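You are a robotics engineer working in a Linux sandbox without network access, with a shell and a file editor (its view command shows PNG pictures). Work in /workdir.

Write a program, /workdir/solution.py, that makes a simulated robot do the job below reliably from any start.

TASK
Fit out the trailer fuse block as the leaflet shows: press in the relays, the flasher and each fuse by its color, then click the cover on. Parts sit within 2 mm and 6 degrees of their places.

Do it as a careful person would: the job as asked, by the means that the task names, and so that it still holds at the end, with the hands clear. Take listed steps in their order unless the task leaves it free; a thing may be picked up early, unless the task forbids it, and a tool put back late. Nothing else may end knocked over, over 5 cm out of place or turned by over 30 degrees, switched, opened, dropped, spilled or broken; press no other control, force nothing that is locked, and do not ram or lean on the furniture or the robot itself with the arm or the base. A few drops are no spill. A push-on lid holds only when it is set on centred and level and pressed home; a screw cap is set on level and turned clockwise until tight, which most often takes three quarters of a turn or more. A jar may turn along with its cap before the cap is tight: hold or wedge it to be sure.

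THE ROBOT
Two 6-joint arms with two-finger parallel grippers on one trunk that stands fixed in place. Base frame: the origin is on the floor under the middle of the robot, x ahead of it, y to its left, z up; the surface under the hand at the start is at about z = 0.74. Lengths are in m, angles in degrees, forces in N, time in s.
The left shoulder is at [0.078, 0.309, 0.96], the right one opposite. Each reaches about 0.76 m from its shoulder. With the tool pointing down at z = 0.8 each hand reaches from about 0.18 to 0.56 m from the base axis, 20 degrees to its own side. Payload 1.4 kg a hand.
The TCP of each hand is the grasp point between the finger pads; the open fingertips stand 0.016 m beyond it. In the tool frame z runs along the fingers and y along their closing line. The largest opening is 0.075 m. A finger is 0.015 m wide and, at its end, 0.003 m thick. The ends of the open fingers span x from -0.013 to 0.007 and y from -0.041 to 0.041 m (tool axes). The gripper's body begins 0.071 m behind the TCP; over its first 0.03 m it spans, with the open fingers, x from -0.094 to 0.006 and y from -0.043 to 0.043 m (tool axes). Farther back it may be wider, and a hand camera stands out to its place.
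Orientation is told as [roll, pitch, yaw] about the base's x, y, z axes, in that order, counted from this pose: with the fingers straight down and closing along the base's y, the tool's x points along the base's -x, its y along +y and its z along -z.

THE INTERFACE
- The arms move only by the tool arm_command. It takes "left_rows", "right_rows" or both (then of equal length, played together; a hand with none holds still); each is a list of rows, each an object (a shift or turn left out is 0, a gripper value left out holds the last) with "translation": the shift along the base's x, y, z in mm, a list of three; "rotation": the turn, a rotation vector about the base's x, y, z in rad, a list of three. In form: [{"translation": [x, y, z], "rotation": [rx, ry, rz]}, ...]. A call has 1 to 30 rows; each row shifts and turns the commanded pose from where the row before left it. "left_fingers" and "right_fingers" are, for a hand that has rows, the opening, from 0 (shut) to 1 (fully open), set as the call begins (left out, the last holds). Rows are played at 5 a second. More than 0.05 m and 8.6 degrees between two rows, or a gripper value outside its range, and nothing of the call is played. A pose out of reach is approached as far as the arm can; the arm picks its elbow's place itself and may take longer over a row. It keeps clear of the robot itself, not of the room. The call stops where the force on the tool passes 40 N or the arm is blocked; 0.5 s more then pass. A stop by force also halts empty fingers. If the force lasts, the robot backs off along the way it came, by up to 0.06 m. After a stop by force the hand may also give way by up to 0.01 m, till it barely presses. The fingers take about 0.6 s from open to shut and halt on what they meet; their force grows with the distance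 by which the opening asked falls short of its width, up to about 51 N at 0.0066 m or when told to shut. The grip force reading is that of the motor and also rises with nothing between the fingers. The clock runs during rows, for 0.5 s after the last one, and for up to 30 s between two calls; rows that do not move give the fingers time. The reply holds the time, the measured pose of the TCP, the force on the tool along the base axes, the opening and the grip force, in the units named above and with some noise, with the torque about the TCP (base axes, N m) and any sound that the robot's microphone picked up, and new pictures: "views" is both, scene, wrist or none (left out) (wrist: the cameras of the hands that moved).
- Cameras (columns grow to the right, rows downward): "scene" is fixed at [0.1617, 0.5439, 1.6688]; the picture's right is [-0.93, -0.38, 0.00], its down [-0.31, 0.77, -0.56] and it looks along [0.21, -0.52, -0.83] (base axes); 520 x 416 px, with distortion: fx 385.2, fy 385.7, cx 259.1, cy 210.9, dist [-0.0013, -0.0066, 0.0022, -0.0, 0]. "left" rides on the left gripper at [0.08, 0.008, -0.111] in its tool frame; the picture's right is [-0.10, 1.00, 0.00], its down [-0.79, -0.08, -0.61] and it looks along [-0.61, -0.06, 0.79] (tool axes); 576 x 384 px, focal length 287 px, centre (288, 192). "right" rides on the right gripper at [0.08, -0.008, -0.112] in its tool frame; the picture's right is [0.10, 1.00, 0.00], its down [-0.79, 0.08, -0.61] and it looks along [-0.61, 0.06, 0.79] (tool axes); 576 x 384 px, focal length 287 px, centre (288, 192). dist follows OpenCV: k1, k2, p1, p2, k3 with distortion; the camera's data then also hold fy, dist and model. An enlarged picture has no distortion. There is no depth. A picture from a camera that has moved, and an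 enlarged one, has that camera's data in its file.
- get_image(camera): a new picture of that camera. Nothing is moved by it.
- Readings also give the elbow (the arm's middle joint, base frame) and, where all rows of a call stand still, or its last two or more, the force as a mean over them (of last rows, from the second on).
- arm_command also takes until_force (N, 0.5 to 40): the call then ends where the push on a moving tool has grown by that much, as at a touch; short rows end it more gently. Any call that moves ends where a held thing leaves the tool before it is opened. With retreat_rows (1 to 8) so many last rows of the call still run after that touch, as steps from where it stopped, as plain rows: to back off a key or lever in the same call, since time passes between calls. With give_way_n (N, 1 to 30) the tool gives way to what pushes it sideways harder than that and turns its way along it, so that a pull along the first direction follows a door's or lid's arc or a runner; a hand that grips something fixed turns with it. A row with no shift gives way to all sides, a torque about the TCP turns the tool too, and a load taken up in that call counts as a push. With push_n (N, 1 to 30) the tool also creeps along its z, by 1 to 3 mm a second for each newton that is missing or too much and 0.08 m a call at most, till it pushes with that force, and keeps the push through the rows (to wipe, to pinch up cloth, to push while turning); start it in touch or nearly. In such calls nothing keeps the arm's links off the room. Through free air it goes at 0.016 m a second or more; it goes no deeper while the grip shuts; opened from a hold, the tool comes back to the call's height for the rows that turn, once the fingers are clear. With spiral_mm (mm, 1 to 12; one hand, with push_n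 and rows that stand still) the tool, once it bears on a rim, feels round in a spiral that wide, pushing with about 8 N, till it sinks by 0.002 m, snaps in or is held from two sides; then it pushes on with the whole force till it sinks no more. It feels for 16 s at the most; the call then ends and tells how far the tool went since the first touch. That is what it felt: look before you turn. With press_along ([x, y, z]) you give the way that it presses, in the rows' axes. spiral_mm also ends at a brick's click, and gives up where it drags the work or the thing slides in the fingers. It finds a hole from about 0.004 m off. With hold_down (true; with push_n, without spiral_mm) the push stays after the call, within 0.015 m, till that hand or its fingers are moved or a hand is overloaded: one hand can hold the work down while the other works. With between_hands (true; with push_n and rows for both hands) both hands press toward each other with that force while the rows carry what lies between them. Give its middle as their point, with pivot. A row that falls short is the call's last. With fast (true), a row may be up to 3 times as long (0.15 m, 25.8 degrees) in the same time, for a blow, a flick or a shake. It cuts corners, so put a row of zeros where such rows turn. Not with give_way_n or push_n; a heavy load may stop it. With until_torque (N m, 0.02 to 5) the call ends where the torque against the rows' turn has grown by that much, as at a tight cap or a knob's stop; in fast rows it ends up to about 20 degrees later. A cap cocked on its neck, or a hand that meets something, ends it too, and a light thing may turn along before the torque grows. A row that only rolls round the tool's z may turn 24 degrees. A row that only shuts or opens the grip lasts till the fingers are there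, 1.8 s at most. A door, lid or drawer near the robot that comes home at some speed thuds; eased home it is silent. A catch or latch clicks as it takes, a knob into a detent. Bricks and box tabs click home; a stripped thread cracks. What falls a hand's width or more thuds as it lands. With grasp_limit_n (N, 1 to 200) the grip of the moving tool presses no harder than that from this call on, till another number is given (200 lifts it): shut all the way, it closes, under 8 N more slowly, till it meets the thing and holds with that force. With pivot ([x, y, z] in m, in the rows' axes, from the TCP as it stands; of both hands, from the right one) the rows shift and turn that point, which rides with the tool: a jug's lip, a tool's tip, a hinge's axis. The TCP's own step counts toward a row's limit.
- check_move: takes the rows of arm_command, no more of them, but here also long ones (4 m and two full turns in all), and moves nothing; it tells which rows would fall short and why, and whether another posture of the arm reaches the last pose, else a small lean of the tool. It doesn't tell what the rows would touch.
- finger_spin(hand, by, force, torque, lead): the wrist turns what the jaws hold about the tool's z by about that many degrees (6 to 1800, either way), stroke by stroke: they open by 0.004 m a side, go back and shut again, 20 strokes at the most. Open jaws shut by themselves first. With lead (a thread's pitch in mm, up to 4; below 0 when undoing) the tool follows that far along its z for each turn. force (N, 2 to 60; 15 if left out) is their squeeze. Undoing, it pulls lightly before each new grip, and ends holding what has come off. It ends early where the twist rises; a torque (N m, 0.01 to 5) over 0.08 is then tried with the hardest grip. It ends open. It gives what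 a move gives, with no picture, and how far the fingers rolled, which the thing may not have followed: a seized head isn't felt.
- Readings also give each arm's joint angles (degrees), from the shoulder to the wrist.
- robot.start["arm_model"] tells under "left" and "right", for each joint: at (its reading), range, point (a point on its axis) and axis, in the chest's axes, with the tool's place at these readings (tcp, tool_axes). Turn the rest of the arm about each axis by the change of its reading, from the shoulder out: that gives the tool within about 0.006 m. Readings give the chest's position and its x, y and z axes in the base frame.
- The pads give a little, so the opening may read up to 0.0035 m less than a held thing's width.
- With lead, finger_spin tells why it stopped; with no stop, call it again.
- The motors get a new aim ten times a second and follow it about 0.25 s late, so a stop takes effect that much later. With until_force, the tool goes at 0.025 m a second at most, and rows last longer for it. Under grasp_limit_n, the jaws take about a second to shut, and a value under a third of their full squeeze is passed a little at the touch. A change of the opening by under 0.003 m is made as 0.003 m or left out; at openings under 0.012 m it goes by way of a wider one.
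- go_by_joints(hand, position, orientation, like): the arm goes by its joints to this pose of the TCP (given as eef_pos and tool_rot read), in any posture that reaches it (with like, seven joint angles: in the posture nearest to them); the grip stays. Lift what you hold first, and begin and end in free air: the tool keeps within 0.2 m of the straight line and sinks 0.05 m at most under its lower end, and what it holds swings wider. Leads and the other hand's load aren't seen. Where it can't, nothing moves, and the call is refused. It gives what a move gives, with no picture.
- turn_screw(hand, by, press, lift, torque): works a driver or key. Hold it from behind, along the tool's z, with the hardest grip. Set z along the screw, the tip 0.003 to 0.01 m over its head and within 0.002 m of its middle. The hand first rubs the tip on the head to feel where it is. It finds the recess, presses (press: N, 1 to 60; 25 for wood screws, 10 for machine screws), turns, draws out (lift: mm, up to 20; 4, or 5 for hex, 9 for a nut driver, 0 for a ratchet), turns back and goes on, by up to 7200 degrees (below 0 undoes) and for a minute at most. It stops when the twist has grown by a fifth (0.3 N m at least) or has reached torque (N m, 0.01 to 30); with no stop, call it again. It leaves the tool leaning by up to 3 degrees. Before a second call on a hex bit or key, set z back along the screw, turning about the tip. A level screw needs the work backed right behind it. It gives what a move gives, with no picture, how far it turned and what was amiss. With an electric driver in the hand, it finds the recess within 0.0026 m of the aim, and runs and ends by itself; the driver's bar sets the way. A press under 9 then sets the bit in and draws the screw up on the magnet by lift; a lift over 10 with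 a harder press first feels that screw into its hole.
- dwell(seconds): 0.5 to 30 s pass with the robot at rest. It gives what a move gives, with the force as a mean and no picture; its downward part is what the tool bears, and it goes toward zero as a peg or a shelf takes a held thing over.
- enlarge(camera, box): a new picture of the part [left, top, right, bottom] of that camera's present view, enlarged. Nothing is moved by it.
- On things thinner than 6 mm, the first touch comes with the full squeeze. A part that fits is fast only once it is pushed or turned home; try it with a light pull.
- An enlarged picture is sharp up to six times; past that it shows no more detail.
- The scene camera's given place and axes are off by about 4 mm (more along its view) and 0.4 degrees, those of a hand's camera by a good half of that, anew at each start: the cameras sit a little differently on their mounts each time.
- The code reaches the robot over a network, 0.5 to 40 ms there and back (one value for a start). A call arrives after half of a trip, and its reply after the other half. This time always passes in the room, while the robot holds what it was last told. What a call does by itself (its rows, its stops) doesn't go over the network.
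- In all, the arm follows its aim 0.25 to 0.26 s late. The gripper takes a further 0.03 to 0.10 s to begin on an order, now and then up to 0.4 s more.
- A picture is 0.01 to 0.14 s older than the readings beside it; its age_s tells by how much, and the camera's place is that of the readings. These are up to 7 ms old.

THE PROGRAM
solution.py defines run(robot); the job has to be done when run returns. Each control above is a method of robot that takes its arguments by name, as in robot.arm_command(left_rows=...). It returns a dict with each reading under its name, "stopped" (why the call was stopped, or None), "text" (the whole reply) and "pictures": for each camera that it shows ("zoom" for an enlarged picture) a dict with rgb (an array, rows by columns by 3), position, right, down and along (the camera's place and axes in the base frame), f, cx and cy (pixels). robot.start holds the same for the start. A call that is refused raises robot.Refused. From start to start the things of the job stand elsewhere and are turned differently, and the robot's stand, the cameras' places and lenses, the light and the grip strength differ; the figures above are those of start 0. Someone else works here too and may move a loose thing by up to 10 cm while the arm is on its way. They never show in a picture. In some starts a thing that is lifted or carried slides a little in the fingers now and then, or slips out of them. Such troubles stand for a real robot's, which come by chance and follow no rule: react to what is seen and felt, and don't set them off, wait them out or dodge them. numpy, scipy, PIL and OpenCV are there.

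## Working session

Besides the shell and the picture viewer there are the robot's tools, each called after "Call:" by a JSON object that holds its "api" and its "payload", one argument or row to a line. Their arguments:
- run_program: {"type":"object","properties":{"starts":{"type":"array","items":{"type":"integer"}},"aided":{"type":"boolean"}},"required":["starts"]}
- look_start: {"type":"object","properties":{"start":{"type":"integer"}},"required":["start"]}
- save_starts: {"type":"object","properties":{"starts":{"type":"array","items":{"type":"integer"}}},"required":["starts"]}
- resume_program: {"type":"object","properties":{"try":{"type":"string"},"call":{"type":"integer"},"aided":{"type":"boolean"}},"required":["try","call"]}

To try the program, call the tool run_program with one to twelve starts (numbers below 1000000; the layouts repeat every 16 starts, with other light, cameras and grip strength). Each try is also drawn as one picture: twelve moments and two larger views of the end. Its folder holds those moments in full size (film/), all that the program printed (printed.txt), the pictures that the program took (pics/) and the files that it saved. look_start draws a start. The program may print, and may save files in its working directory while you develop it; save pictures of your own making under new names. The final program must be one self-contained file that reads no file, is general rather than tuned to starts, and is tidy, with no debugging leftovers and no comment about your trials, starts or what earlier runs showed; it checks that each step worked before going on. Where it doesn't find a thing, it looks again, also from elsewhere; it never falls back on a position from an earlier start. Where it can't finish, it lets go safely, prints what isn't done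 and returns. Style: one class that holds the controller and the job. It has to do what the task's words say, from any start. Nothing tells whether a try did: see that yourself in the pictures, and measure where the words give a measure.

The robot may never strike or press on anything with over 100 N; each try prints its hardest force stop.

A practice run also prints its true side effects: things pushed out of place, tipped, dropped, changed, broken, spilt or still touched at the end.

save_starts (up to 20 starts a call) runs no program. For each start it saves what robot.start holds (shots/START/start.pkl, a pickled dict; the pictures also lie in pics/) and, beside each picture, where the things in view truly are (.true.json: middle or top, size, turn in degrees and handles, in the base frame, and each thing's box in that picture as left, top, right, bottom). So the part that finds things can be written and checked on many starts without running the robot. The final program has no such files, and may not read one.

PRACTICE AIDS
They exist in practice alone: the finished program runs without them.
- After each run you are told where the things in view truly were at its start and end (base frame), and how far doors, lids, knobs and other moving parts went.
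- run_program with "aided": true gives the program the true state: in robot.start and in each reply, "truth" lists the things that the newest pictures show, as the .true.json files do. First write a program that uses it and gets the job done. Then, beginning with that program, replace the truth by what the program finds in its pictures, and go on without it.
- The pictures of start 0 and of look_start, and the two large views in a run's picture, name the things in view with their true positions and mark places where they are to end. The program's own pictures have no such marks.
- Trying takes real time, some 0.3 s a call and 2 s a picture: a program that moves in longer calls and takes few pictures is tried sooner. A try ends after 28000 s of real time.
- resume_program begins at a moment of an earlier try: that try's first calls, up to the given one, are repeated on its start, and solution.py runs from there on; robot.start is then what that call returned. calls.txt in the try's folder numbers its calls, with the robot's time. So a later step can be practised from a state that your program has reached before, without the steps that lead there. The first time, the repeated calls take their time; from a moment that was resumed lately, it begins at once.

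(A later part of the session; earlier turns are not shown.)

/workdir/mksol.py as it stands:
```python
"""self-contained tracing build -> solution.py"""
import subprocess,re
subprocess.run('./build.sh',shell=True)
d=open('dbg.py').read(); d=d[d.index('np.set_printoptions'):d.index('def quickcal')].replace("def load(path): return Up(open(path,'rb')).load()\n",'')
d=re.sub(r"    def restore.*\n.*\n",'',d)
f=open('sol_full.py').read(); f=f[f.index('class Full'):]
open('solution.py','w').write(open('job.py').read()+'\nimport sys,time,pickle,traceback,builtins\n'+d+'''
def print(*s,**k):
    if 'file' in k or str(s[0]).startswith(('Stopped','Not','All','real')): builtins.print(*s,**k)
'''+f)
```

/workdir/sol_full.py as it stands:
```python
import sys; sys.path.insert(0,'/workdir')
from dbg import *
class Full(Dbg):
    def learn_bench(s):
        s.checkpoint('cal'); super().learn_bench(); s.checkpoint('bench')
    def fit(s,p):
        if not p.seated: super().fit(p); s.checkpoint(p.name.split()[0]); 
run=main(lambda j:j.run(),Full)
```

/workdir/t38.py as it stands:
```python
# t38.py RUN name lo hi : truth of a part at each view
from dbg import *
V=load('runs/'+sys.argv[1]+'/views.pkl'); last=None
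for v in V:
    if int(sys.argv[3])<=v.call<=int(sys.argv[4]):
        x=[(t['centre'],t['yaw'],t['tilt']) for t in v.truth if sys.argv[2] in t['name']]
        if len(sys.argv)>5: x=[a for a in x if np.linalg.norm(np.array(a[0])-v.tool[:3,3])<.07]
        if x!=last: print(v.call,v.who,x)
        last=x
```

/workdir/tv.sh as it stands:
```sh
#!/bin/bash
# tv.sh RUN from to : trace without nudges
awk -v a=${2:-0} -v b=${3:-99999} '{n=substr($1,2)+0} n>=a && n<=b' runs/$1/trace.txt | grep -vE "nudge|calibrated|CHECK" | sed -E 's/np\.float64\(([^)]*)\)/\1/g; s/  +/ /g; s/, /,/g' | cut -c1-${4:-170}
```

Call:
{"api": "run_program", "payload": {
  "starts": [96,99,103,107]
}}

```text
start 96: the program ran to its end; ended at 1065 s after 988 calls; force stops 0; side effects: none; picture: runs/034_start96/film.png
truly, at the start (base frame, m): maxi fuse middle [0.415, -0.009, 0.763], turned -90.0 degrees; maxi fuse middle [0.48, 0.136, 0.744], turned -150.0 degrees; maxi fuse middle [0.337, -0.203, 0.744], turned 54.0 degrees; maxi fuse middle [0.366, -0.085, 0.744], turned -177.0 degrees; maxi fuse middle [0.356, 0.002, 0.744], turned -105.0 degrees; maxi fuse middle [0.415, -0.047, 0.763], turned -90.0 degrees; cube relay middle [0.573, 0.213, 0.754], turned -8.0 degrees; cube relay middle [0.535, 0.035, 0.765], turned -90.0 degrees; flasher can middle [0.621, -0.041, 0.755], turned -15.0 degrees; fuse cover middle [0.516, -0.555, 0.776], turned 70.0 degrees
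truly, at the end (base frame, m): maxi fuse middle [0.527, -0.145, 0.781], turned -90.0 degrees; maxi fuse middle [0.527, -0.179, 0.781], turned 90.0 degrees; maxi fuse middle [0.527, -0.213, 0.781], turned 90.0 degrees; maxi fuse middle [0.528, -0.247, 0.781], turned 90.0 degrees; maxi fuse middle [0.527, -0.281, 0.781], turned 90.0 degrees; maxi fuse middle [0.526, -0.315, 0.782], turned -90.0 degrees; cube relay middle [0.575, -0.165, 0.784], turned -90.0 degrees; cube relay middle [0.575, -0.295, 0.784], turned -90.0 degrees; flasher can middle [0.575, -0.23, 0.786], turned -87.0 degrees; fuse cover middle [0.55, -0.23, 0.8], turned 90.0 degrees
flasher: the grasp missed
flasher: the grasp missed
flasher: the grasp missed
All parts are pressed in and the cover is on.

start 99: the program ran to its end; ended at 846 s after 734 calls; force stops 0; side effects: none; picture: runs/034_start99/film.png
truly, at the start (base frame, m): maxi fuse middle [0.382, -0.115, 0.744], turned -8.0 degrees; maxi fuse middle [0.257, 0.098, 0.744], turned 33.0 degrees; maxi fuse middle [0.254, -0.113, 0.744], turned -154.0 degrees; maxi fuse middle [0.315, -0.021, 0.763], turned -90.0 degrees; maxi fuse middle [0.235, -0.041, 0.744], turned -65.0 degrees; maxi fuse middle [0.289, -0.264, 0.744], turned -60.0 degrees; cube relay middle [0.37, 0.074, 0.754], turned -163.0 degrees; cube relay middle [0.383, 0.012, 0.754], turned 22.0 degrees; flasher can middle [0.479, -0.034, 0.755], turned -22.0 degrees; fuse cover middle [0.364, -0.535, 0.776], turned 104.0 degrees
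truly, at the end (base frame, m): maxi fuse middle [0.427, -0.195, 0.781], turned 90.0 degrees; maxi fuse middle [0.427, -0.229, 0.781], turned 90.0 degrees; maxi fuse middle [0.427, -0.263, 0.781], turned 90.0 degrees; maxi fuse middle [0.427, -0.297, 0.781], turned -90.0 degrees; maxi fuse middle [0.427, -0.331, 0.781], turned 90.0 degrees; maxi fuse middle [0.427, -0.365, 0.781], turned 90.0 degrees; cube relay middle [0.475, -0.215, 0.784], turned -90.0 degrees; cube relay middle [0.475, -0.345, 0.784], turned -90.0 degrees; flasher can middle [0.475, -0.28, 0.786], turned 92.0 degrees; fuse cover middle [0.45, -0.28, 0.8], turned 90.0 degrees; motor leaflet middle [0.666, -0.5, 0.873], turned 90.0 degrees
All parts are pressed in and the cover is on.

start 103: the program ran to its end; ended at 838 s after 760 calls; force stops 0; side effects: none; picture: runs/034_start103/film.png
truly, at the start (base frame, m): maxi fuse middle [0.266, 0.131, 0.744], turned 6.0 degrees; maxi fuse middle [0.381, 0.311, 0.744], turned -103.0 degrees; maxi fuse middle [0.295, -0.032, 0.744], turned -110.0 degrees; maxi fuse middle [0.3, 0.187, 0.744], turned -44.0 degrees; maxi fuse middle [0.412, 0.057, 0.744], turned -3.0 degrees; maxi fuse middle [0.285, 0.071, 0.744], turned -166.0 degrees; cube relay middle [0.528, 0.293, 0.754], turned -135.0 degrees; cube relay middle [0.441, 0.157, 0.754], turned 134.0 degrees; flasher can middle [0.446, 0.267, 0.755], turned 70.0 degrees; fuse cover middle [0.432, -0.452, 0.776], turned 136.0 degrees
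truly, at the end (base frame, m): maxi fuse middle [0.477, -0.045, 0.781], turned 90.0 degrees; maxi fuse middle [0.477, -0.079, 0.781], turned 90.0 degrees; maxi fuse middle [0.478, -0.113, 0.781], turned 90.0 degrees; maxi fuse middle [0.477, -0.147, 0.781], turned 90.0 degrees; maxi fuse middle [0.477, -0.181, 0.781], turned 90.0 degrees; maxi fuse middle [0.477, -0.215, 0.781], turned 90.0 degrees; cube relay middle [0.525, -0.195, 0.784], turned -89.0 degrees; cube relay middle [0.525, -0.065, 0.784], turned -90.0 degrees; flasher can middle [0.525, -0.13, 0.786], turned 90.0 degrees; fuse cover middle [0.5, -0.13, 0.8], turned 90.0 degrees
All parts are pressed in and the cover is on.

start 107: the program ran to its end; ended at 1056 s after 923 calls; force stops 0; side effects: none; picture: runs/034_start107/film.png
truly, at the start (base frame, m): maxi fuse middle [0.395, -0.09, 0.744], turned -147.0 degrees; maxi fuse middle [0.3, 0.21, 0.744], turned 70.0 degrees; maxi fuse middle [0.286, -0.143, 0.744], turned 128.0 degrees; maxi fuse middle [0.29, 0.039, 0.744], turned -27.0 degrees; maxi fuse middle [0.298, 0.125, 0.744], turned 163.0 degrees; maxi fuse middle [0.29, -0.048, 0.744], turned -108.0 degrees; cube relay middle [0.409, 0.053, 0.754], turned 6.0 degrees; cube relay middle [0.485, 0.085, 0.765], turned -90.0 degrees; flasher can middle [0.558, 0.185, 0.755], turned -148.0 degrees; fuse cover middle [0.459, -0.48, 0.776], turned 129.0 degrees
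truly, at the end (base frame, m): maxi fuse middle [0.477, -0.095, 0.781], turned 90.0 degrees; maxi fuse middle [0.477, -0.129, 0.781], turned 90.0 degrees; maxi fuse middle [0.477, -0.163, 0.781], turned 90.0 degrees; maxi fuse middle [0.477, -0.197, 0.781], turned 90.0 degrees; maxi fuse middle [0.477, -0.231, 0.781], turned 90.0 degrees; maxi fuse middle [0.477, -0.265, 0.781], turned 90.0 degrees; cube relay middle [0.526, -0.115, 0.784], turned -90.0 degrees; cube relay middle [0.526, -0.245, 0.784], turned -89.0 degrees; flasher can middle [0.525, -0.18, 0.786], turned 88.0 degrees; fuse cover middle [0.5, -0.18, 0.8], turned 90.0 degrees
blue fuse: it isn't where it was seen
orange fuse: the grasp missed
orange fuse: it isn't where it was seen
orange fuse: the way to the block is barred
orange fuse: it slipped out of the fingers
orange fuse: no grasp reaches it
orange fuse: no grasp reaches it
orange fuse: the right hand couldn't take it
orange fuse: the right hand couldn't take it
All parts are pressed in and the cover is on.
```

View /workdir/runs/034_start96/film.png

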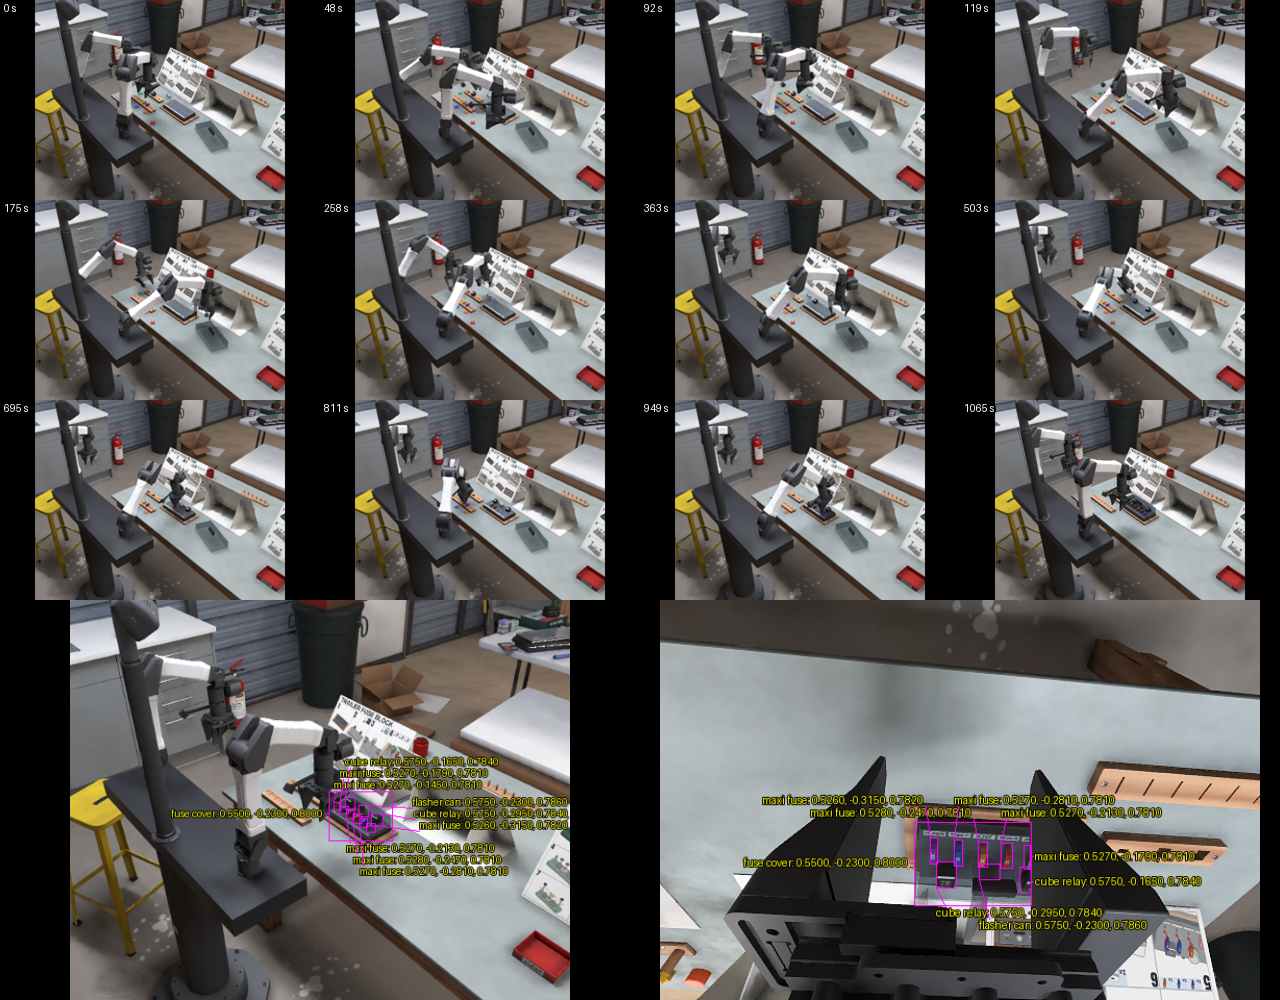

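```bash
cd /workdir && cp final_solution.py final_034.py; ls runs/034_start96 runs/034_start96/film; du -sh runs; df -h . | tail -1
```

```text
runs/034_start96:
calls.txt
film
film.png
pics
printed.txt
solution.py

runs/034_start96/film:
00_0s.png
01_48s.png
02_92s.png
03_119s.png
04_175s.png
05_258s.png
06_363s.png
07_503s.png
08_695s.png
09_811s.png
10_949s.png
11_1065s.png
4.3G	runs
/dev/vda        252G  5.9G   76G   8% /
```

```bash
cd /workdir && rm -rf runs/034*/pics; python3 mksol.py
```

```text
(no output)
```

Call:
{"api": "run_program", "payload": {
  "starts": [112,113,114,140],
  "aided": true
}}

```text
start 112: the program ran to its end; ended at 957 s after 801 calls; force stops 0; side effects: none; picture: runs/035_start112/film.png
truly, at the start (base frame, m): maxi fuse middle [0.415, -0.009, 0.763], turned -90.0 degrees; maxi fuse middle [0.48, 0.136, 0.744], turned -150.0 degrees; maxi fuse middle [0.337, -0.203, 0.744], turned 54.0 degrees; maxi fuse middle [0.366, -0.085, 0.744], turned -177.0 degrees; maxi fuse middle [0.356, 0.002, 0.744], turned -105.0 degrees; maxi fuse middle [0.415, -0.047, 0.763], turned -90.0 degrees; cube relay middle [0.573, 0.213, 0.754], turned -8.0 degrees; cube relay middle [0.535, 0.035, 0.765], turned -90.0 degrees; flasher can middle [0.621, -0.041, 0.755], turned -15.0 degrees; fuse cover middle [0.516, -0.555, 0.776], turned 70.0 degrees
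truly, at the end (base frame, m): maxi fuse middle [0.527, -0.145, 0.781], turned -90.0 degrees; maxi fuse middle [0.527, -0.179, 0.781], turned 90.0 degrees; maxi fuse middle [0.527, -0.213, 0.781], turned 90.0 degrees; maxi fuse middle [0.528, -0.247, 0.781], turned 90.0 degrees; maxi fuse middle [0.527, -0.281, 0.781], turned 90.0 degrees; maxi fuse middle [0.527, -0.315, 0.781], turned -90.0 degrees; cube relay middle [0.575, -0.165, 0.784], turned -89.0 degrees; cube relay middle [0.575, -0.295, 0.784], turned -89.0 degrees; flasher can middle [0.575, -0.23, 0.786], turned 90.0 degrees; fuse cover middle [0.55, -0.23, 0.8], turned 90.0 degrees
All parts are pressed in and the cover is on.
real 1207 s

start 113: the program ran to its end; ended at 851 s after 762 calls; force stops 0; side effects: none; picture: runs/035_start113/film.png
truly, at the start (base frame, m): maxi fuse middle [0.302, 0.05, 0.744], turned -1.0 degrees; maxi fuse middle [0.301, 0.257, 0.744], turned 139.0 degrees; maxi fuse middle [0.365, 0.015, 0.763], turned -90.0 degrees; maxi fuse middle [0.285, 0.099, 0.744], turned -92.0 degrees; maxi fuse middle [0.316, 0.175, 0.744], turned -117.0 degrees; maxi fuse middle [0.311, -0.094, 0.744], turned -51.0 degrees; cube relay middle [0.529, 0.234, 0.754], turned 81.0 degrees; cube relay middle [0.415, 0.151, 0.754], turned 93.0 degrees; flasher can middle [0.389, -0.244, 0.755], turned -121.0 degrees; fuse cover middle [0.438, -0.386, 0.776], turned 10.0 degrees; fuse leaflet middle [0.703, 0.113, 0.873], turned -99.0 degrees
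truly, at the end (base frame, m): maxi fuse middle [0.477, -0.045, 0.781], turned 90.0 degrees; maxi fuse middle [0.477, -0.079, 0.781], turned 90.0 degrees; maxi fuse middle [0.477, -0.113, 0.781], turned -90.0 degrees; maxi fuse middle [0.477, -0.147, 0.781], turned 90.0 degrees; maxi fuse middle [0.477, -0.181, 0.781], turned 90.0 degrees; maxi fuse middle [0.477, -0.215, 0.781], turned 90.0 degrees; cube relay middle [0.525, -0.065, 0.784], turned -90.0 degrees; cube relay middle [0.525, -0.195, 0.784], turned -90.0 degrees; flasher can middle [0.525, -0.13, 0.786], turned -92.0 degrees; fuse cover middle [0.5, -0.13, 0.8], turned 90.0 degrees
All parts are pressed in and the cover is on.
real 1130 s

start 114: the program ran to its end; ended at 928 s after 841 calls; force stops 0; side effects: none; picture: runs/035_start114/film.png
truly, at the start (base frame, m): maxi fuse middle [0.355, 0.156, 0.744], turned -69.0 degrees; maxi fuse middle [0.543, 0.328, 0.744], turned 21.0 degrees; maxi fuse middle [0.462, -0.057, 0.744], turned -60.0 degrees; maxi fuse middle [0.469, 0.188, 0.744], turned 67.0 degrees; maxi fuse middle [0.435, 0.325, 0.744], turned -9.0 degrees; maxi fuse middle [0.44, 0.015, 0.744], turned 151.0 degrees; cube relay middle [0.486, 0.245, 0.754], turned 149.0 degrees; cube relay middle [0.535, 0.185, 0.765], turned -90.0 degrees; flasher can middle [0.353, 0.084, 0.755], turned -111.0 degrees; fuse cover middle [0.478, -0.345, 0.776], turned -45.0 degrees
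truly, at the end (base frame, m): maxi fuse middle [0.527, 0.005, 0.781], turned 90.0 degrees; maxi fuse middle [0.528, -0.029, 0.781], turned 90.0 degrees; maxi fuse middle [0.527, -0.063, 0.781], turned 90.0 degrees; maxi fuse middle [0.527, -0.097, 0.781], turned 90.0 degrees; maxi fuse middle [0.527, -0.131, 0.781], turned 90.0 degrees; maxi fuse middle [0.526, -0.165, 0.781], turned 90.0 degrees; cube relay middle [0.575, -0.015, 0.784], turned -90.0 degrees; cube relay middle [0.575, -0.145, 0.784], turned -90.0 degrees; flasher can middle [0.575, -0.08, 0.786], turned 90.0 degrees; fuse cover middle [0.55, -0.08, 0.8], turned -90.0 degrees
All parts are pressed in and the cover is on.
real 1156 s

start 140: the program ran to its end; ended at 1106 s after 963 calls; force stops 0; side effects: none; picture: runs/035_start140/film.png
truly, at the start (base frame, m): maxi fuse middle [0.265, 0.091, 0.763], turned -90.0 degrees; maxi fuse middle [0.199, 0.248, 0.744], turned 85.0 degrees; maxi fuse middle [0.213, -0.059, 0.744], turned -142.0 degrees; maxi fuse middle [0.191, 0.175, 0.744], turned 125.0 degrees; maxi fuse middle [0.268, 0.32, 0.744], turned 34.0 degrees; maxi fuse middle [0.196, 0.059, 0.744], turned -35.0 degrees; cube relay middle [0.326, 0.291, 0.754], turned -120.0 degrees; cube relay middle [0.345, 0.187, 0.758], turned 138.0 degrees; flasher can middle [0.309, -0.008, 0.755], turned 86.0 degrees; fuse cover middle [0.437, -0.429, 0.776], turned -96.0 degrees; fuse leaflet middle [0.659, 0.11, 0.873], turned -93.0 degrees
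truly, at the end (base frame, m): maxi fuse middle [0.377, -0.045, 0.781], turned -90.0 degrees; maxi fuse middle [0.377, -0.079, 0.781], turned 90.0 degrees; maxi fuse middle [0.378, -0.113, 0.781], turned 90.0 degrees; maxi fuse middle [0.377, -0.147, 0.781], turned 90.0 degrees; maxi fuse middle [0.377, -0.181, 0.781], turned 90.0 degrees; maxi fuse middle [0.377, -0.215, 0.781], turned 90.0 degrees; cube relay middle [0.425, -0.195, 0.784], turned -90.0 degrees; cube relay middle [0.425, -0.065, 0.784], turned -90.0 degrees; flasher can middle [0.425, -0.13, 0.786], turned 88.0 degrees; fuse cover middle [0.4, -0.13, 0.8], turned -90.0 degrees; motor leaflet middle [0.616, -0.35, 0.873], turned 90.0 degrees; fuse leaflet middle [0.659, 0.11, 0.873], turned -93.0 degrees
All parts are pressed in and the cover is on.
real 1475 s
```

```bash
cd /workdir && rm -rf runs/035*/pics; python3 sm.py 035 | grep -v "^   cal"
```

```text
035_start112
   benc #97 108s: I I I I I I I I I I
   left #190 111s: P6l P7l P10l gl1 M4 X [#120 the right hand didn't ] M5 X [#123 the right hand didn't ] M6 gr2 e(4,3,0) E *snap
   righ #234 40s: P0r gr1 E *snap <#224 stop stopped in row 2 (right hand):> <#226 stop stopped in row 4 (right hand):>
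   flas #396 237s: P11l P6l [#242 the grasp missed] P7l P9l P8l <#266 stop stopped in row 1 (left hand): > [#269 the grasp missed] P11l P12r gr2 S3 P3l P6l gl2 M1 gr0 e(-3,-2,1) E *snap
   red #464 75s: P7l gl1 M1 gr4 E *snap
   gree #527 64s: P5l gl2 M2 gr1 E *snap
   yell #576 40s: P0r gr1 E *snap
   purp #617 34s: P0r gr1 E *snap
   blue #694 75s: P3l gl1 M1 gr1 e(4,-0,-1) E *snap
   oran #754 62s: P5l gl1 M1 gr1 E *snap
   cove #799 38s: P1r gr1 E *snap
035_start113
   benc #92 76s: I I I I I I I I I I
   left #160 73s: P4l gl1 M1 gr1 E *snap
   righ #228 75s: P4l gl2 M1 gr1 E *snap
   flas #296 81s: P7l gl1 M1 gr1 E *snap
   red #337 35s: P0r gr2 E *snap
   gree #401 65s: P5l gl3 M2 gr1 E *snap
   yell #485 82s: P3l gl1 M1 gr1 e(2,3,-1) E *snap
   purp #578 111s: P3l gl1 M1 <#500 stop stopped in row 1 (left hand): > [#500 the left hand didn't g] [#500 it slipped out of the ] I P5l gl3 M1 gr1 E *snap
   blue #655 76s: P5l gl1 M1 gr1 e(-0,1,-1) E *snap
   oran #716 65s: P3l gl0 M1 gr1 E *snap
   cove #760 38s: P0r gr1 E *snap
035_start114
   benc #93 82s: I I I I I I I I I I
   left #215 137s: P13l gl2 Minf S6 P6l gl1 M3 gr0 e(3,4,0) E *snap <#207 stop stopped in row 2 (right hand):>
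   righ #291 82s: P5l gl2 Minf S0 P0r gr2 E *snap
   flas #356 67s: P5l gl1 M1 gr2 E *snap
   red #433 84s: P13r gr1 [#371 the grasp missed] P14l gl0 M1 gr0 E *snap
   gree #502 61s: P5l gl2 M2 gr1 E *snap
   yell #563 62s: P4l gl1 M2 gr1 E *snap
   purp #651 98s: P5l gl1 M2 [#596 the right hand couldn'] M2 [#603 the right hand couldn'] M3 gr1 E *snap
   blue #715 60s: P3l gl1 M1 gr1 E *snap
   oran #794 85s: P3l i [#720 it isn't where it was ] I P6l gl1 M1 gr2 E *snap
   cove #839 36s: P1r gr1 E *snap
035_start140
   benc #99 89s: I I I I I I I I i i i I I
   left #178 107s: P8l P11l gl2 M3 X [#120 the right hand didn't ] M4 X [#123 the right hand didn't ] M5 X [#126 the right hand didn't ] M5 gr1 E *snap
   righ #246 78s: P4l gl1 M1 gr3 E *snap
   flas #314 84s: P5l gl1 M1 gr1 E *snap
   red #423 136s: P14l <#315 stop None ['left hand out of reach,> [#315 the way to it is barre] P14r gr2 S5 P5l gl0 M1 gr1 e(-1,-1,-1) E *snap
   gree #516 109s: P14l gl1 M13 S3 <#440 stop stopped in row 1 (left hand): > P3l P4l gl0 M1 gr1 E *snap
   yell #558 37s: P3r gr1 E *snap
   purp #631 82s: P7l [#565 the grasp missed] P7l gl2 M1 gr0 E *snap
   blue #709 70s: P3l gl0 M1 gr0 e(0,1,-1) E *snap
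   oran #818 142s: Pinfr [#709 no grasp reaches it] I Pinfr [#716 no grasp reaches it] I P12l <#724 stop None ["left hand out of reach,> [#724 the way to it is barre] P13l gl1 Minf S3 P3l gl0 M1 gr1 E *snap
   cove #961 101s: P0r gr1 e(-0,-2,-1) e(-2,-0,-1) e(3,-1,-0) e(-5,-0,-1) e(4,0,-1) e(-4,-0,-1) [#930 it doesn't go in] E *snap
```

```bash
cd /workdir && ./tv.sh 035_start112 216 234 230 | grep -v "nudge\|marks"; ./tv.sh 035_start114 200 210 230 | grep -v "nudge\|marks"; ./tv.sh 035_start112 258 270 230 | grep -v "nudge\|marks"; ./tv.sh 035_start140 436 446 230 | grep -v "nudge\|marks"
```

```text
#216 t312.3 pins 0.002 [ 0.1 -0.6 2. ]
#217 t313.1 pins -0.001 [ 0.6 0.8 -0.7]
#218 t313.8 pins -0.004 [ 1.4 0.2 -2. ]
#219 t314.8 push 4 0.0 [0.1 0.6 5.7] 0.0272 False
#220 t315.7 push 7 0.0 [-1.2 -1.1 10.7] 0.0272 False
#221 t315.7 seat [-0.9,0.8,-1.9,-0.0,0.5,0.2]
#222 t315.7 hold right (0.44,[-1.9,0.0,14.4,0.1,0.6,-0.1]) (0.45,[-1.8,0.0,14.3,0.1,0.7,-0.1])
#222 t315.7 entered? [ 0.5 -0.1 -5.7]
#222 t315.7 over 0.0054
#223 t317.1 push 10 0 [ 0.1 -0.7 13.1] 0.0272 False
#224 t318.5 ['heard: snap']
#224 t318.5 stopped right stopped in row 2 (right hand): the arm was blocked; the commanded pose is now the measured one []
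#224 t318.5 push 13 0 [-3.7 -0.1 4.1] 0.0272 True
#226 t321.1 stopped right stopped in row 4 (right hand): the arm was blocked; the commanded pose is now the measured one []
#226 t321.1 push 16 0.0 [-2.9 -0.1 5.1] 0.0272 True
#231 t325.7 travel right [ 0.537 -0.294 0.846] ways 1 rows 1 spare 0.007 0.022 True
#233 t327.1 seat [1.6,-1.4,3.8,0.1,-0.4,-0.1]
#234 t327.1 seated? right relay (0.97,[0.1,-0.1,-0.0,-0.1,-1.9,0.5])
#234 t327.1 plan flasher 11.3 left 448 [150. 125. 2. 7. 0.] 0.039
#234 t327.1 travel left [ 0.615 -0.026 0.809] ways 1 rows 21 spare 0.002 0.004 True
#200 t274.8 pins -0.004 [ 1.7 0.5 -0.7]
#201 t275.9 push 4 0.0 [ 0.2 -0.3 5.8] 0.027 False
#202 t276.8 push 7 0.0 [-0.3 0.6 10.5] 0.027 False
#203 t276.8 seat [-0.9,0.5,-2.6,-0.1,0.5,0.1]
#204 t276.8 hold right (0.46,[-0.5,-0.0,15.8,0.1,0.9,-0.1]) (0.46,[-0.4,-0.0,15.8,0.2,1.0,-0.1])
#204 t276.8 entered? [ 0.8 0.2 -6. ]
#204 t276.8 over 0.0059
#205 t278.0 push 10 0 [-0.9 0.6 12.2] 0.027 False
#206 t279.0 ['heard: snap']
#206 t279.0 push 13 0 [-1.8 0.5 17.8] 0.027 True
#207 t280.4 stopped right stopped in row 2 (right hand): the arm was blocked; the commanded pose is now the measured one []
#207 t280.4 push 16 0.0 [-1.3 -0.5 4.1] 0.027 True
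#258 t384.7 approach left 0.026 [ 2.6 -1.1 5. ]
#259 t385.5 approach left 0.02 [ 2.8 -2.7 9.4]
#260 t386.2 approach left 0.02 [ 5.7 -3.5 10.3]
#261 t386.2 sight flasher left (0.76,[-2.1,-1.3,1.5,-0.1,0.2,-2.0])
#262 t387.5 approach left 0.013 [11.3 -2.6 17.4]
#263 t388.4 approach left 0.013 [10.2 -3.2 16.9]
#264 t389.2 approach left 0.007 [10.6 -3.7 23.1]
#265 t389.9 approach left 0.007 [11.4 -4.2 23.1]
#266 t391.2 stopped left stopped in row 1 (left hand): the arm was blocked (hand on something outside); the commanded pose is now the measured one []
#269 t394.1 SETBACK flasher the grasp missed
#269 t394.1 plan flasher 11.4 left 920 [ 330. -100. -2. 7. 0.] 0.039
#269 t394.1 travel left [ 0.621 -0.038 0.812] ways 2 rows 5 spare 0.002 0.004 True
#436 t577.0 hold left (0.64,[-0.5,-0.1,16.3,0.4,-0.3,-0.6]) (0.64,[-0.5,-0.1,16.4,0.5,-1.3,-0.5])
#436 t577.0 meeting 13.8 (array([270.,-30.,0.,8.,0.]),[480.0,120.0,900.0,-34.9,-55.0,-29.1])
#436 t577.0 staging 3.978967666100271 [339.5,283.2,744.3,80.9,-46.7,-46.7]
#436 t577.0 travel left [0.339 0.275 0.805] ways 2 rows 12 spare 0.002 -0.004 True
#438 t588.9 hold left (0.68,[-0.4,-0.1,16.2,0.4,0.0,-0.6]) (0.69,[-0.5,-0.1,16.2,0.4,0.3,-0.7])
#440 t591.1 stopped left stopped in row 1 (left hand): the held thing left the tool; the commanded pose is now the measured one []
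#440 t591.1 lower 0.01 0.0103
#442 t592.6 lower 0.007 0.0069
#443 t593.3 lower 0.004 0.0048
#444 t594.0 lower 0.001 0.0025
#445 t594.8 lower -0.002 0.0023
```

```bash
cd /workdir && ./tv.sh 035_start140 825 961 130 | grep -v "nudge\|pins 0.014\|pins 0.009\|pins 0.005\|filling\|push 4"; python3 t38.py 035_start140 cover 830 961 | cut -c1-100 | grep check_hold
```

```text
#825 t1006.0 sight cover right (0.65,[-0.1,0.0,1.1,-0.1,0.0,0.0])
#826 t1006.8 approach right 0.013 [ 0.2 -0.8 -0.3]
#827 t1007.6 approach right 0.006 [-0.1 -0.2 0.1]
#828 t1008.3 approach right 0 [-0.6 0.4 -0.7]
#829 t1010.0 shut right 0.0597 off [-0.7,-0.2,-0.6,0.3,-0.1,-0.2]
#831 t1012.1 rise 0.0386 [-0.6 0.1 -4. ] 0.0597
#832 t1012.1 hold right (0.54,[0.1,0.1,15.1,0.1,-0.1,-0.1]) (0.54,[0.1,0.1,15.1,0.1,-0.1,-0.1])
#832 t1012.1 seating [inf 0.2] [0. 0.074]
#832 t1012.1 travel right [ 0.393 -0.128 0.907] ways 4 rows 12 spare 0.006 -0.005 True
#834 t1016.0 seat [1.7,-2.5,-1.2,-0.1,0.8,-0.5]
#835 t1016.0 hold right (0.54,[-0.0,-0.0,15.1,0.1,0.1,-0.1]) (0.54,[-0.0,-0.0,15.1,0.1,0.1,-0.1])
#842 t1021.1 seat [-0.9,2.3,0.1,0.3,-0.1,0.4]
#845 t1022.8 seat [-0.3,0.7,0.0,0.0,-0.0,-0.0]
#846 t1023.8 pins 0.002 [ 0.6 -1.3 1.5]
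#847 t1024.6 pins -0.001 [-0.9 -1.9 0.5]
#848 t1025.3 pins -0.004 [-0.6 -1.7 0.2]
#850 t1027.2 push 7 0.0 [1.7 3.2 7.2] 0.0597 False
#851 t1027.2 seat [0.4,-2.4,-1.0,-0.1,0.0,-0.3]
#852 t1027.2 hold right (0.62,[-0.0,-0.0,15.1,0.1,0.0,-0.2]) (0.62,[-0.0,-0.0,15.1,0.1,0.0,-0.2])
#852 t1027.2 entered? [-0. -2.1 -0.8]
#855 t1029.8 hold right (0.51,[-0.5,0.1,16.5,0.0,0.2,-0.3]) (0.51,[-0.4,0.1,16.5,0.0,0.2,-0.3])
#857 t1030.9 seat [0.4,1.7,2.5,0.2,-0.3,0.2]
#860 t1032.7 seat [-0.5,-0.0,-1.3,-0.1,0.1,-0.0]
#861 t1033.7 pins 0.002 [-1.8 -1.1 3.8]
#862 t1034.4 pins -0.001 [-0.6 -0.5 -0.6]
#863 t1035.2 pins -0.004 [-1. -0.4 -1.1]
#865 t1037.0 push 7 0.0 [ 0.6 -0.2 7.4] 0.0597 False
#866 t1037.0 seat [-0.1,-0.9,-1.2,-0.1,-0.0,0.0]
#867 t1037.0 hold right (0.68,[-1.1,0.0,16.8,0.0,0.0,0.0]) (0.69,[-1.1,0.0,16.8,0.0,0.0,0.0])
#867 t1037.0 entered? [-1.8 -0.4 -1.1]
#870 t1039.8 hold right (0.71,[-1.2,0.1,17.2,0.0,0.0,0.0]) (0.71,[-1.2,0.1,17.2,0.0,0.0,0.0])
#872 t1040.8 seat [0.5,1.2,2.5,0.1,0.1,0.2]
#875 t1042.6 seat [-0.4,0.5,-1.3,0.1,0.1,-0.0]
#876 t1043.6 pins 0.002 [0.6 0.1 0.9]
#877 t1044.3 pins -0.001 [-0.3 -0.3 0.2]
#878 t1045.1 pins -0.004 [-0.2 -0.2 -0.2]
#880 t1046.9 push 7 0.0 [-1.3 1.2 9.4] 0.0597 False
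#881 t1046.9 seat [0.3,-2.6,-1.3,-0.2,-0.0,-0.3]
#882 t1046.9 hold right (0.53,[-0.9,0.2,17.1,0.1,0.0,-0.1]) (0.54,[-0.9,0.2,17.1,0.1,0.0,-0.1])
#882 t1046.9 entered? [ 2.8 -1. -0.3]
#885 t1049.6 hold right (0.62,[-1.0,-0.1,16.4,-0.1,-0.1,0.1]) (0.62,[-1.0,-0.1,16.4,-0.1,-0.1,0.1])
#887 t1050.8 seat [-0.2,2.1,1.3,0.1,-0.1,0.2]
#890 t1052.5 seat [-0.3,-0.6,-0.3,-0.1,0.1,-0.0]
#891 t1053.7 pins 0.002 [-1.2 -0.2 1.1]
#892 t1054.5 pins -0.001 [-2.2 -1.2 0.1]
#893 t1055.2 pins -0.004 [-2.9 -0.5 -0.7]
#895 t1057.1 push 7 0.0 [2.3 1. 9.6] 0.0597 False
#896 t1057.1 seat [0.1,-0.8,-0.9,-0.1,-0.2,-0.0]
#897 t1057.1 hold right (0.65,[-1.1,-0.3,16.4,-0.2,-0.0,0.0]) (0.66,[-1.1,-0.5,16.4,-0.3,-0.1,0.0])
#897 t1057.1 entered? [-5.4 -0.1 -0.6]
#900 t1059.7 hold right (0.61,[-0.7,0.3,16.5,0.1,0.1,0.1]) (0.61,[-0.7,0.3,16.5,0.1,0.1,0.1])
#902 t1060.8 seat [0.8,1.3,2.7,0.1,0.0,0.0]
#905 t1062.5 seat [-0.6,-0.6,-1.6,0.1,0.2,0.0]
#906 t1063.6 pins 0.002 [-0.8 -0.2 2.4]
#907 t1064.3 pins -0.001 [-1.6 -0.3 0.5]
#908 t1065.0 pins -0.004 [-1.8 -0. -0.3]
#910 t1066.9 push 7 0.0 [-0.5 0.2 8.2] 0.0597 False
#911 t1066.9 seat [-0.2,-0.9,-1.0,-0.1,-0.1,0.1]
#912 t1066.9 hold right (0.53,[-0.4,0.4,16.4,0.2,0.3,-0.2]) (0.53,[-0.4,0.4,16.4,0.2,0.3,-0.2])
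#912 t1066.9 entered? [ 3.6 0.1 -0.8]
#915 t1069.6 hold right (0.64,[-1.5,-0.1,17.1,-0.1,-0.3,0.3]) (0.61,[-1.5,-0.2,17.1,-0.1,-0.3,0.2])
#917 t1070.7 seat [-0.2,1.1,0.8,0.1,0.2,-0.0]
#920 t1072.4 seat [0.2,0.1,0.3,-0.0,-0.2,0.0]
#921 t1073.4 pins 0.002 [-1.5 0.1 3.1]
#922 t1074.2 pins -0.001 [ 0.9 -0.4 -1.4]
#923 t1074.9 pins -0.004 [ 0.6 0.5 -1.8]
#925 t1076.8 push 7 0.0 [2.6 1.4 9.8] 0.0597 False
#926 t1076.8 seat [-0.0,-0.5,-1.2,-0.2,-0.2,-0.1]
#927 t1076.8 hold right (0.62,[-1.1,-0.1,16.9,-0.1,-0.1,0.2]) (0.63,[-1.2,-0.1,16.9,-0.1,-0.1,0.1])
#927 t1076.8 entered? [-3.7 -0. -1.2]
#930 t1079.5 hold right (0.53,[-1.3,0.0,17.3,-0.0,0.0,0.1]) (0.53,[-1.3,0.0,17.3,-0.0,0.0,0.1])
#930 t1079.5 SETBACK cover it doesn't go in
#931 t1079.5 hold right (0.71,[-1.4,0.0,17.4,0.0,0.0,0.1]) (0.72,[-1.4,0.0,17.4,0.0,0.0,0.1])
#931 t1079.5 seating [inf 0.2] [0. 0.074]
#931 t1079.5 travel right [ 0.393 -0.128 0.907] ways 1 rows 2 spare 0.002 0.006 True
#933 t1081.2 seat [1.3,-0.4,0.2,0.1,0.6,-0.1]
#934 t1081.2 hold right (0.5,[-1.5,-0.2,17.4,-0.1,-0.0,0.1]) (0.5,[-1.5,-0.2,17.4,-0.1,-0.0,0.1])
#941 t1086.3 seat [-1.0,0.9,-1.4,0.2,0.1,0.1]
#944 t1088.0 seat [-0.1,0.0,0.1,-0.0,-0.2,-0.0]
#945 t1089.0 pins 0.002 [-0. -0.6 3. ]
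#946 t1089.8 pins -0.001 [-0.5 -0.8 -1.2]
#947 t1090.5 pins -0.004 [-0.2 -0.7 -3.2]
#949 t1092.4 push 7 0.0 [0.1 0.7 9.1] 0.0597 False
#950 t1092.4 seat [0.4,-1.3,-0.9,-0.1,-0.0,-0.1]
#951 t1092.4 hold right (0.42,[-0.8,0.1,16.9,0.1,0.6,-0.4]) (0.58,[-1.6,0.0,17.4,0.0,0.0,0.1])
#951 t1092.4 entered? [ -0.2 -0.3 -11.5]
#951 t1092.4 over 0.0405
#952 t1093.9 push 10 0 [ 0.1 -0.3 11.8] 0.0597 False
#953 t1094.9 ['heard: snap']
#953 t1094.9 push 13 0 [-1.7 0. 16.4] 0.0597 True
#954 t1095.8 push 16 0.0 [ 0.1 -0.6 19.1] 0.0597 True
#958 t1099.8 travel right [ 0.367 -0.127 0.882] ways 1 rows 1 spare 0.007 0.022 True
#960 t1101.1 seat [0.3,0.7,2.2,0.2,0.3,0.2]
#961 t1101.1 seated? cover (0.57,[-0.7,-0.2,-0.5,-0.3,-0.1,0.3])
#961 t1101.1 travel left [0.29 0.3 0.95] ways 1 rows 6 spare 0.015 0.022 True
832 check_hold [([0.434, -0.428, 0.814], -96.0, 1)]
855 check_hold [([0.396, -0.13, 0.823], -90.0, 1)]
867 check_hold [([0.402, -0.13, 0.811], -91.0, 0)]
870 check_hold [([0.399, -0.131, 0.824], -91.0, 1)]
885 check_hold [([0.396, -0.13, 0.829], -90.0, 1)]
900 check_hold [([0.402, -0.131, 0.827], -90.0, 1)]
915 check_hold [([0.395, -0.131, 0.827], -90.0, 1)]
930 check_hold [([0.402, -0.131, 0.825], -90.0, 1)]
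931 check_hold [([0.401, -0.132, 0.825], -90.0, 1)]
934 check_hold [([0.399, -0.129, 0.873], -90.0, 0)]
```

```bash
cd /workdir && python3 sm.py 02 03 2>/dev/null | grep "^   cove" | sed 's/^ *cove #[0-9]* [0-9]*s://' | sort | uniq -c | sort -rn | cut -c1-200; ./tv.sh 035_start112 234 262 200 | grep -v "nudge\|marks"; grep -n "def obstacles" -B22 -A16 src/n_cal.py; grep " bench " runs/035_start112/trace.txt | cut -c1-300
```

```text
      5  P0r gr0 E *snap
      4  P0r gr1 E *snap
      2  P1r gr1 E *snap
      1  P1r gr2 E *snap
      1  P10r gr2 S2 P1r gr2 E *snap <#1170 stop stopped in row 2 (right hand):>
      1  P0r gr1 *snap
#234 t327.1 seated? right relay (0.97,[0.1,-0.1,-0.0,-0.1,-1.9,0.5])
#234 t327.1 plan flasher 11.3 left 448 [150. 125. 2. 7. 0.] 0.039
#234 t327.1 travel left [ 0.615 -0.026 0.809] ways 1 rows 21 spare 0.002 0.004 True
#237 t343.4 sight flasher left (0.77,[-3.5,0.4,-2.8,-0.7,-0.8,5.1])
#237 t343.4 fresh (0.77,[-3.4,0.4,-2.9,-0.7,-0.9,5.3])
#237 t343.4 plan flasher 6.7 left 920 [ 330. -100. -2. 7. 0.] 0.039
#237 t343.4 travel left [ 0.614 -0.031 0.812] ways 2 rows 28 spare 0.002 0.001 True
#240 t355.8 sight flasher left (0.73,[-0.6,3.2,2.3,-1.6,-0.5,-6.3])
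#240 t355.8 fresh (0.72,[-0.2,2.9,2.4,-1.7,-0.7,-4.2])
#242 t359.9 SETBACK flasher the grasp missed
#242 t359.9 plan flasher 7.4 left 963 [345. -90. -2. 7. 0.] 0.034999999999999996
#242 t359.9 travel left [ 0.61 -0.035 0.811] ways 1 rows 2 spare 0.002 0.002 True
#244 t363.4 sight flasher left (0.68,[-0.6,0.2,-0.2,-1.3,-0.8,3.4])
#244 t363.4 fresh (0.68,[-0.4,0.1,-0.1,0.3,-2.3,-115.9])
#244 t363.4 plan flasher 9.0 left 920 [ 330. -100. -2. 7. 0.] 0.044
#244 t363.4 travel left [ 0.613 -0.033 0.812] ways 1 rows 2 spare 0.001 -0.003 True
#246 t369.4 sight flasher left (0.7,[0.1,4.8,1.3,-1.3,-0.8,-4.7])
#246 t369.4 fresh (0.68,[0.4,4.6,1.4,-1.5,-0.9,-3.1])
#246 t369.4 plan flasher 8.3 left 963 [345. -90. -2. 7. 0.] 0.034999999999999996
#246 t369.4 travel left [ 0.608 -0.036 0.811] ways 2 rows 5 spare 0.002 0.001 True
#248 t375.9 sight flasher left (0.68,[-3.9,0.1,-3.6,-1.2,-0.9,4.0])
#248 t375.9 fresh (0.69,[-3.6,-0.1,-3.5,0.4,-2.4,-114.7])
#250 t379.5 sight flasher left (0.73,[0.9,-0.7,1.4,0.2,-0.7,1.0])
#251 t380.4 approach left 0.026 [ 0.3 -0.7 0.9]
#252 t381.2 approach left 0.02 [-0.4 -1.5 0.4]
#253 t381.2 sight flasher left (0.63,[-5.7,-2.1,2.2,-0.7,-0.2,1.7])
#254 t382.1 approach left 0.026 [0.7 0.2 0.7]
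#255 t382.8 approach left 0.02 [ 4.6 -1.5 9.2]
#256 t383.6 approach left 0.02 [ 4.1 -1.6 8.4]
#257 t383.6 sight flasher left (0.74,[-1.0,-0.4,0.2,-0.1,0.2,3.0])
#258 t384.7 approach left 0.026 [ 2.6 -1.1 5. ]
#259 t385.5 approach left 0.02 [ 2.8 -2.7 9.4]
#260 t386.2 approach left 0.02 [ 5.7 -3.5 10.3]
#261 t386.2 sight flasher left (0.76,[-2.1,-1.3,1.5,-0.1,0.2,-2.0])
#262 t387.5 approach left 0.013 [11.3 -2.6 17.4]
1-    # ------------------------------------------------------------ learning the arms and the bench
2-
3-    def fixtures(self):
4-        """Boxes round what stands fast: the robot's stand, the block on its board and the leaflets."""
5-        ground = self.block @ shift(z=-BLOCK_HEIGHT)
6-        boxes = STAND + [box(ground, (0.138, 0.26, 0.026)), block_box(self.block),
7-                         box(ground @ shift(0.26, -0.23, 0.135), (0.2, 0.44, 0.28))]
8-        foot = ground @ shift(0.085, 0.24) if self.leaflet is None else self.leaflet
9-        length = 0.5 if self.leaflet is None else 0.44
10-        return boxes + [box(foot @ turn("y", LEAFLET_LEAN) @ shift(0.05, 0, 0.15), (0.1, length, 0.32))]
11-
12:    def obstacles(self, but=None):
13-        lying = [shape_box(part.shape, part.pose) for part in self.parts
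14-                 if part.pose is not None and part is not but and not self.holder(part)]
15-        return self.fixtures() + self.racks + lying
16-
17-    def block_viewpoints(self, hand):
18-        """A few poses that see the block, with the wrist's joints set very differently."""
19-        target = at(self.block, [-0.012, 0, 0])
20-        choices = list(itertools.product((0.24, 0.29, 0.34, 0.39, 0.44, 0.5), range(-135, 91, 15),
21-                                         (-10, 5, 20, 35, 50), (-30, -15, 0, 15, 30)))
22-        poses = np.array([self.view_pose(hand, target, *choice) for choice in choices])
23-        q = self.solve(hand, poses)
24-        distance = np.array(choices)[:, 0]
25-        eyes = (poses @ self.arms[hand].mount)[:, :3, 3]
26-        ok = (joint_room(q) > 6) & (poses[:, 2, 3] > 0.87) & ((eyes - target)[:, 2] / distance > 0.55)
27-        ok[ok] = clearance(hand, poses[ok], hand_balls(WIDEST), self.fixtures()) > 0.025
28-        poses, q, distance = poses[ok], q[ok], distance[ok]
#65 t116.6 bench [[-132.0, 242.0, -28.0, 0.0, 0.0, -2.0], [-12.0, 266.0, -28.0, 0.0, 0.0, 0.0]] 93.00798 [148.0, 240.0, -37.0, 0.0, 0.0, -2.0]
```

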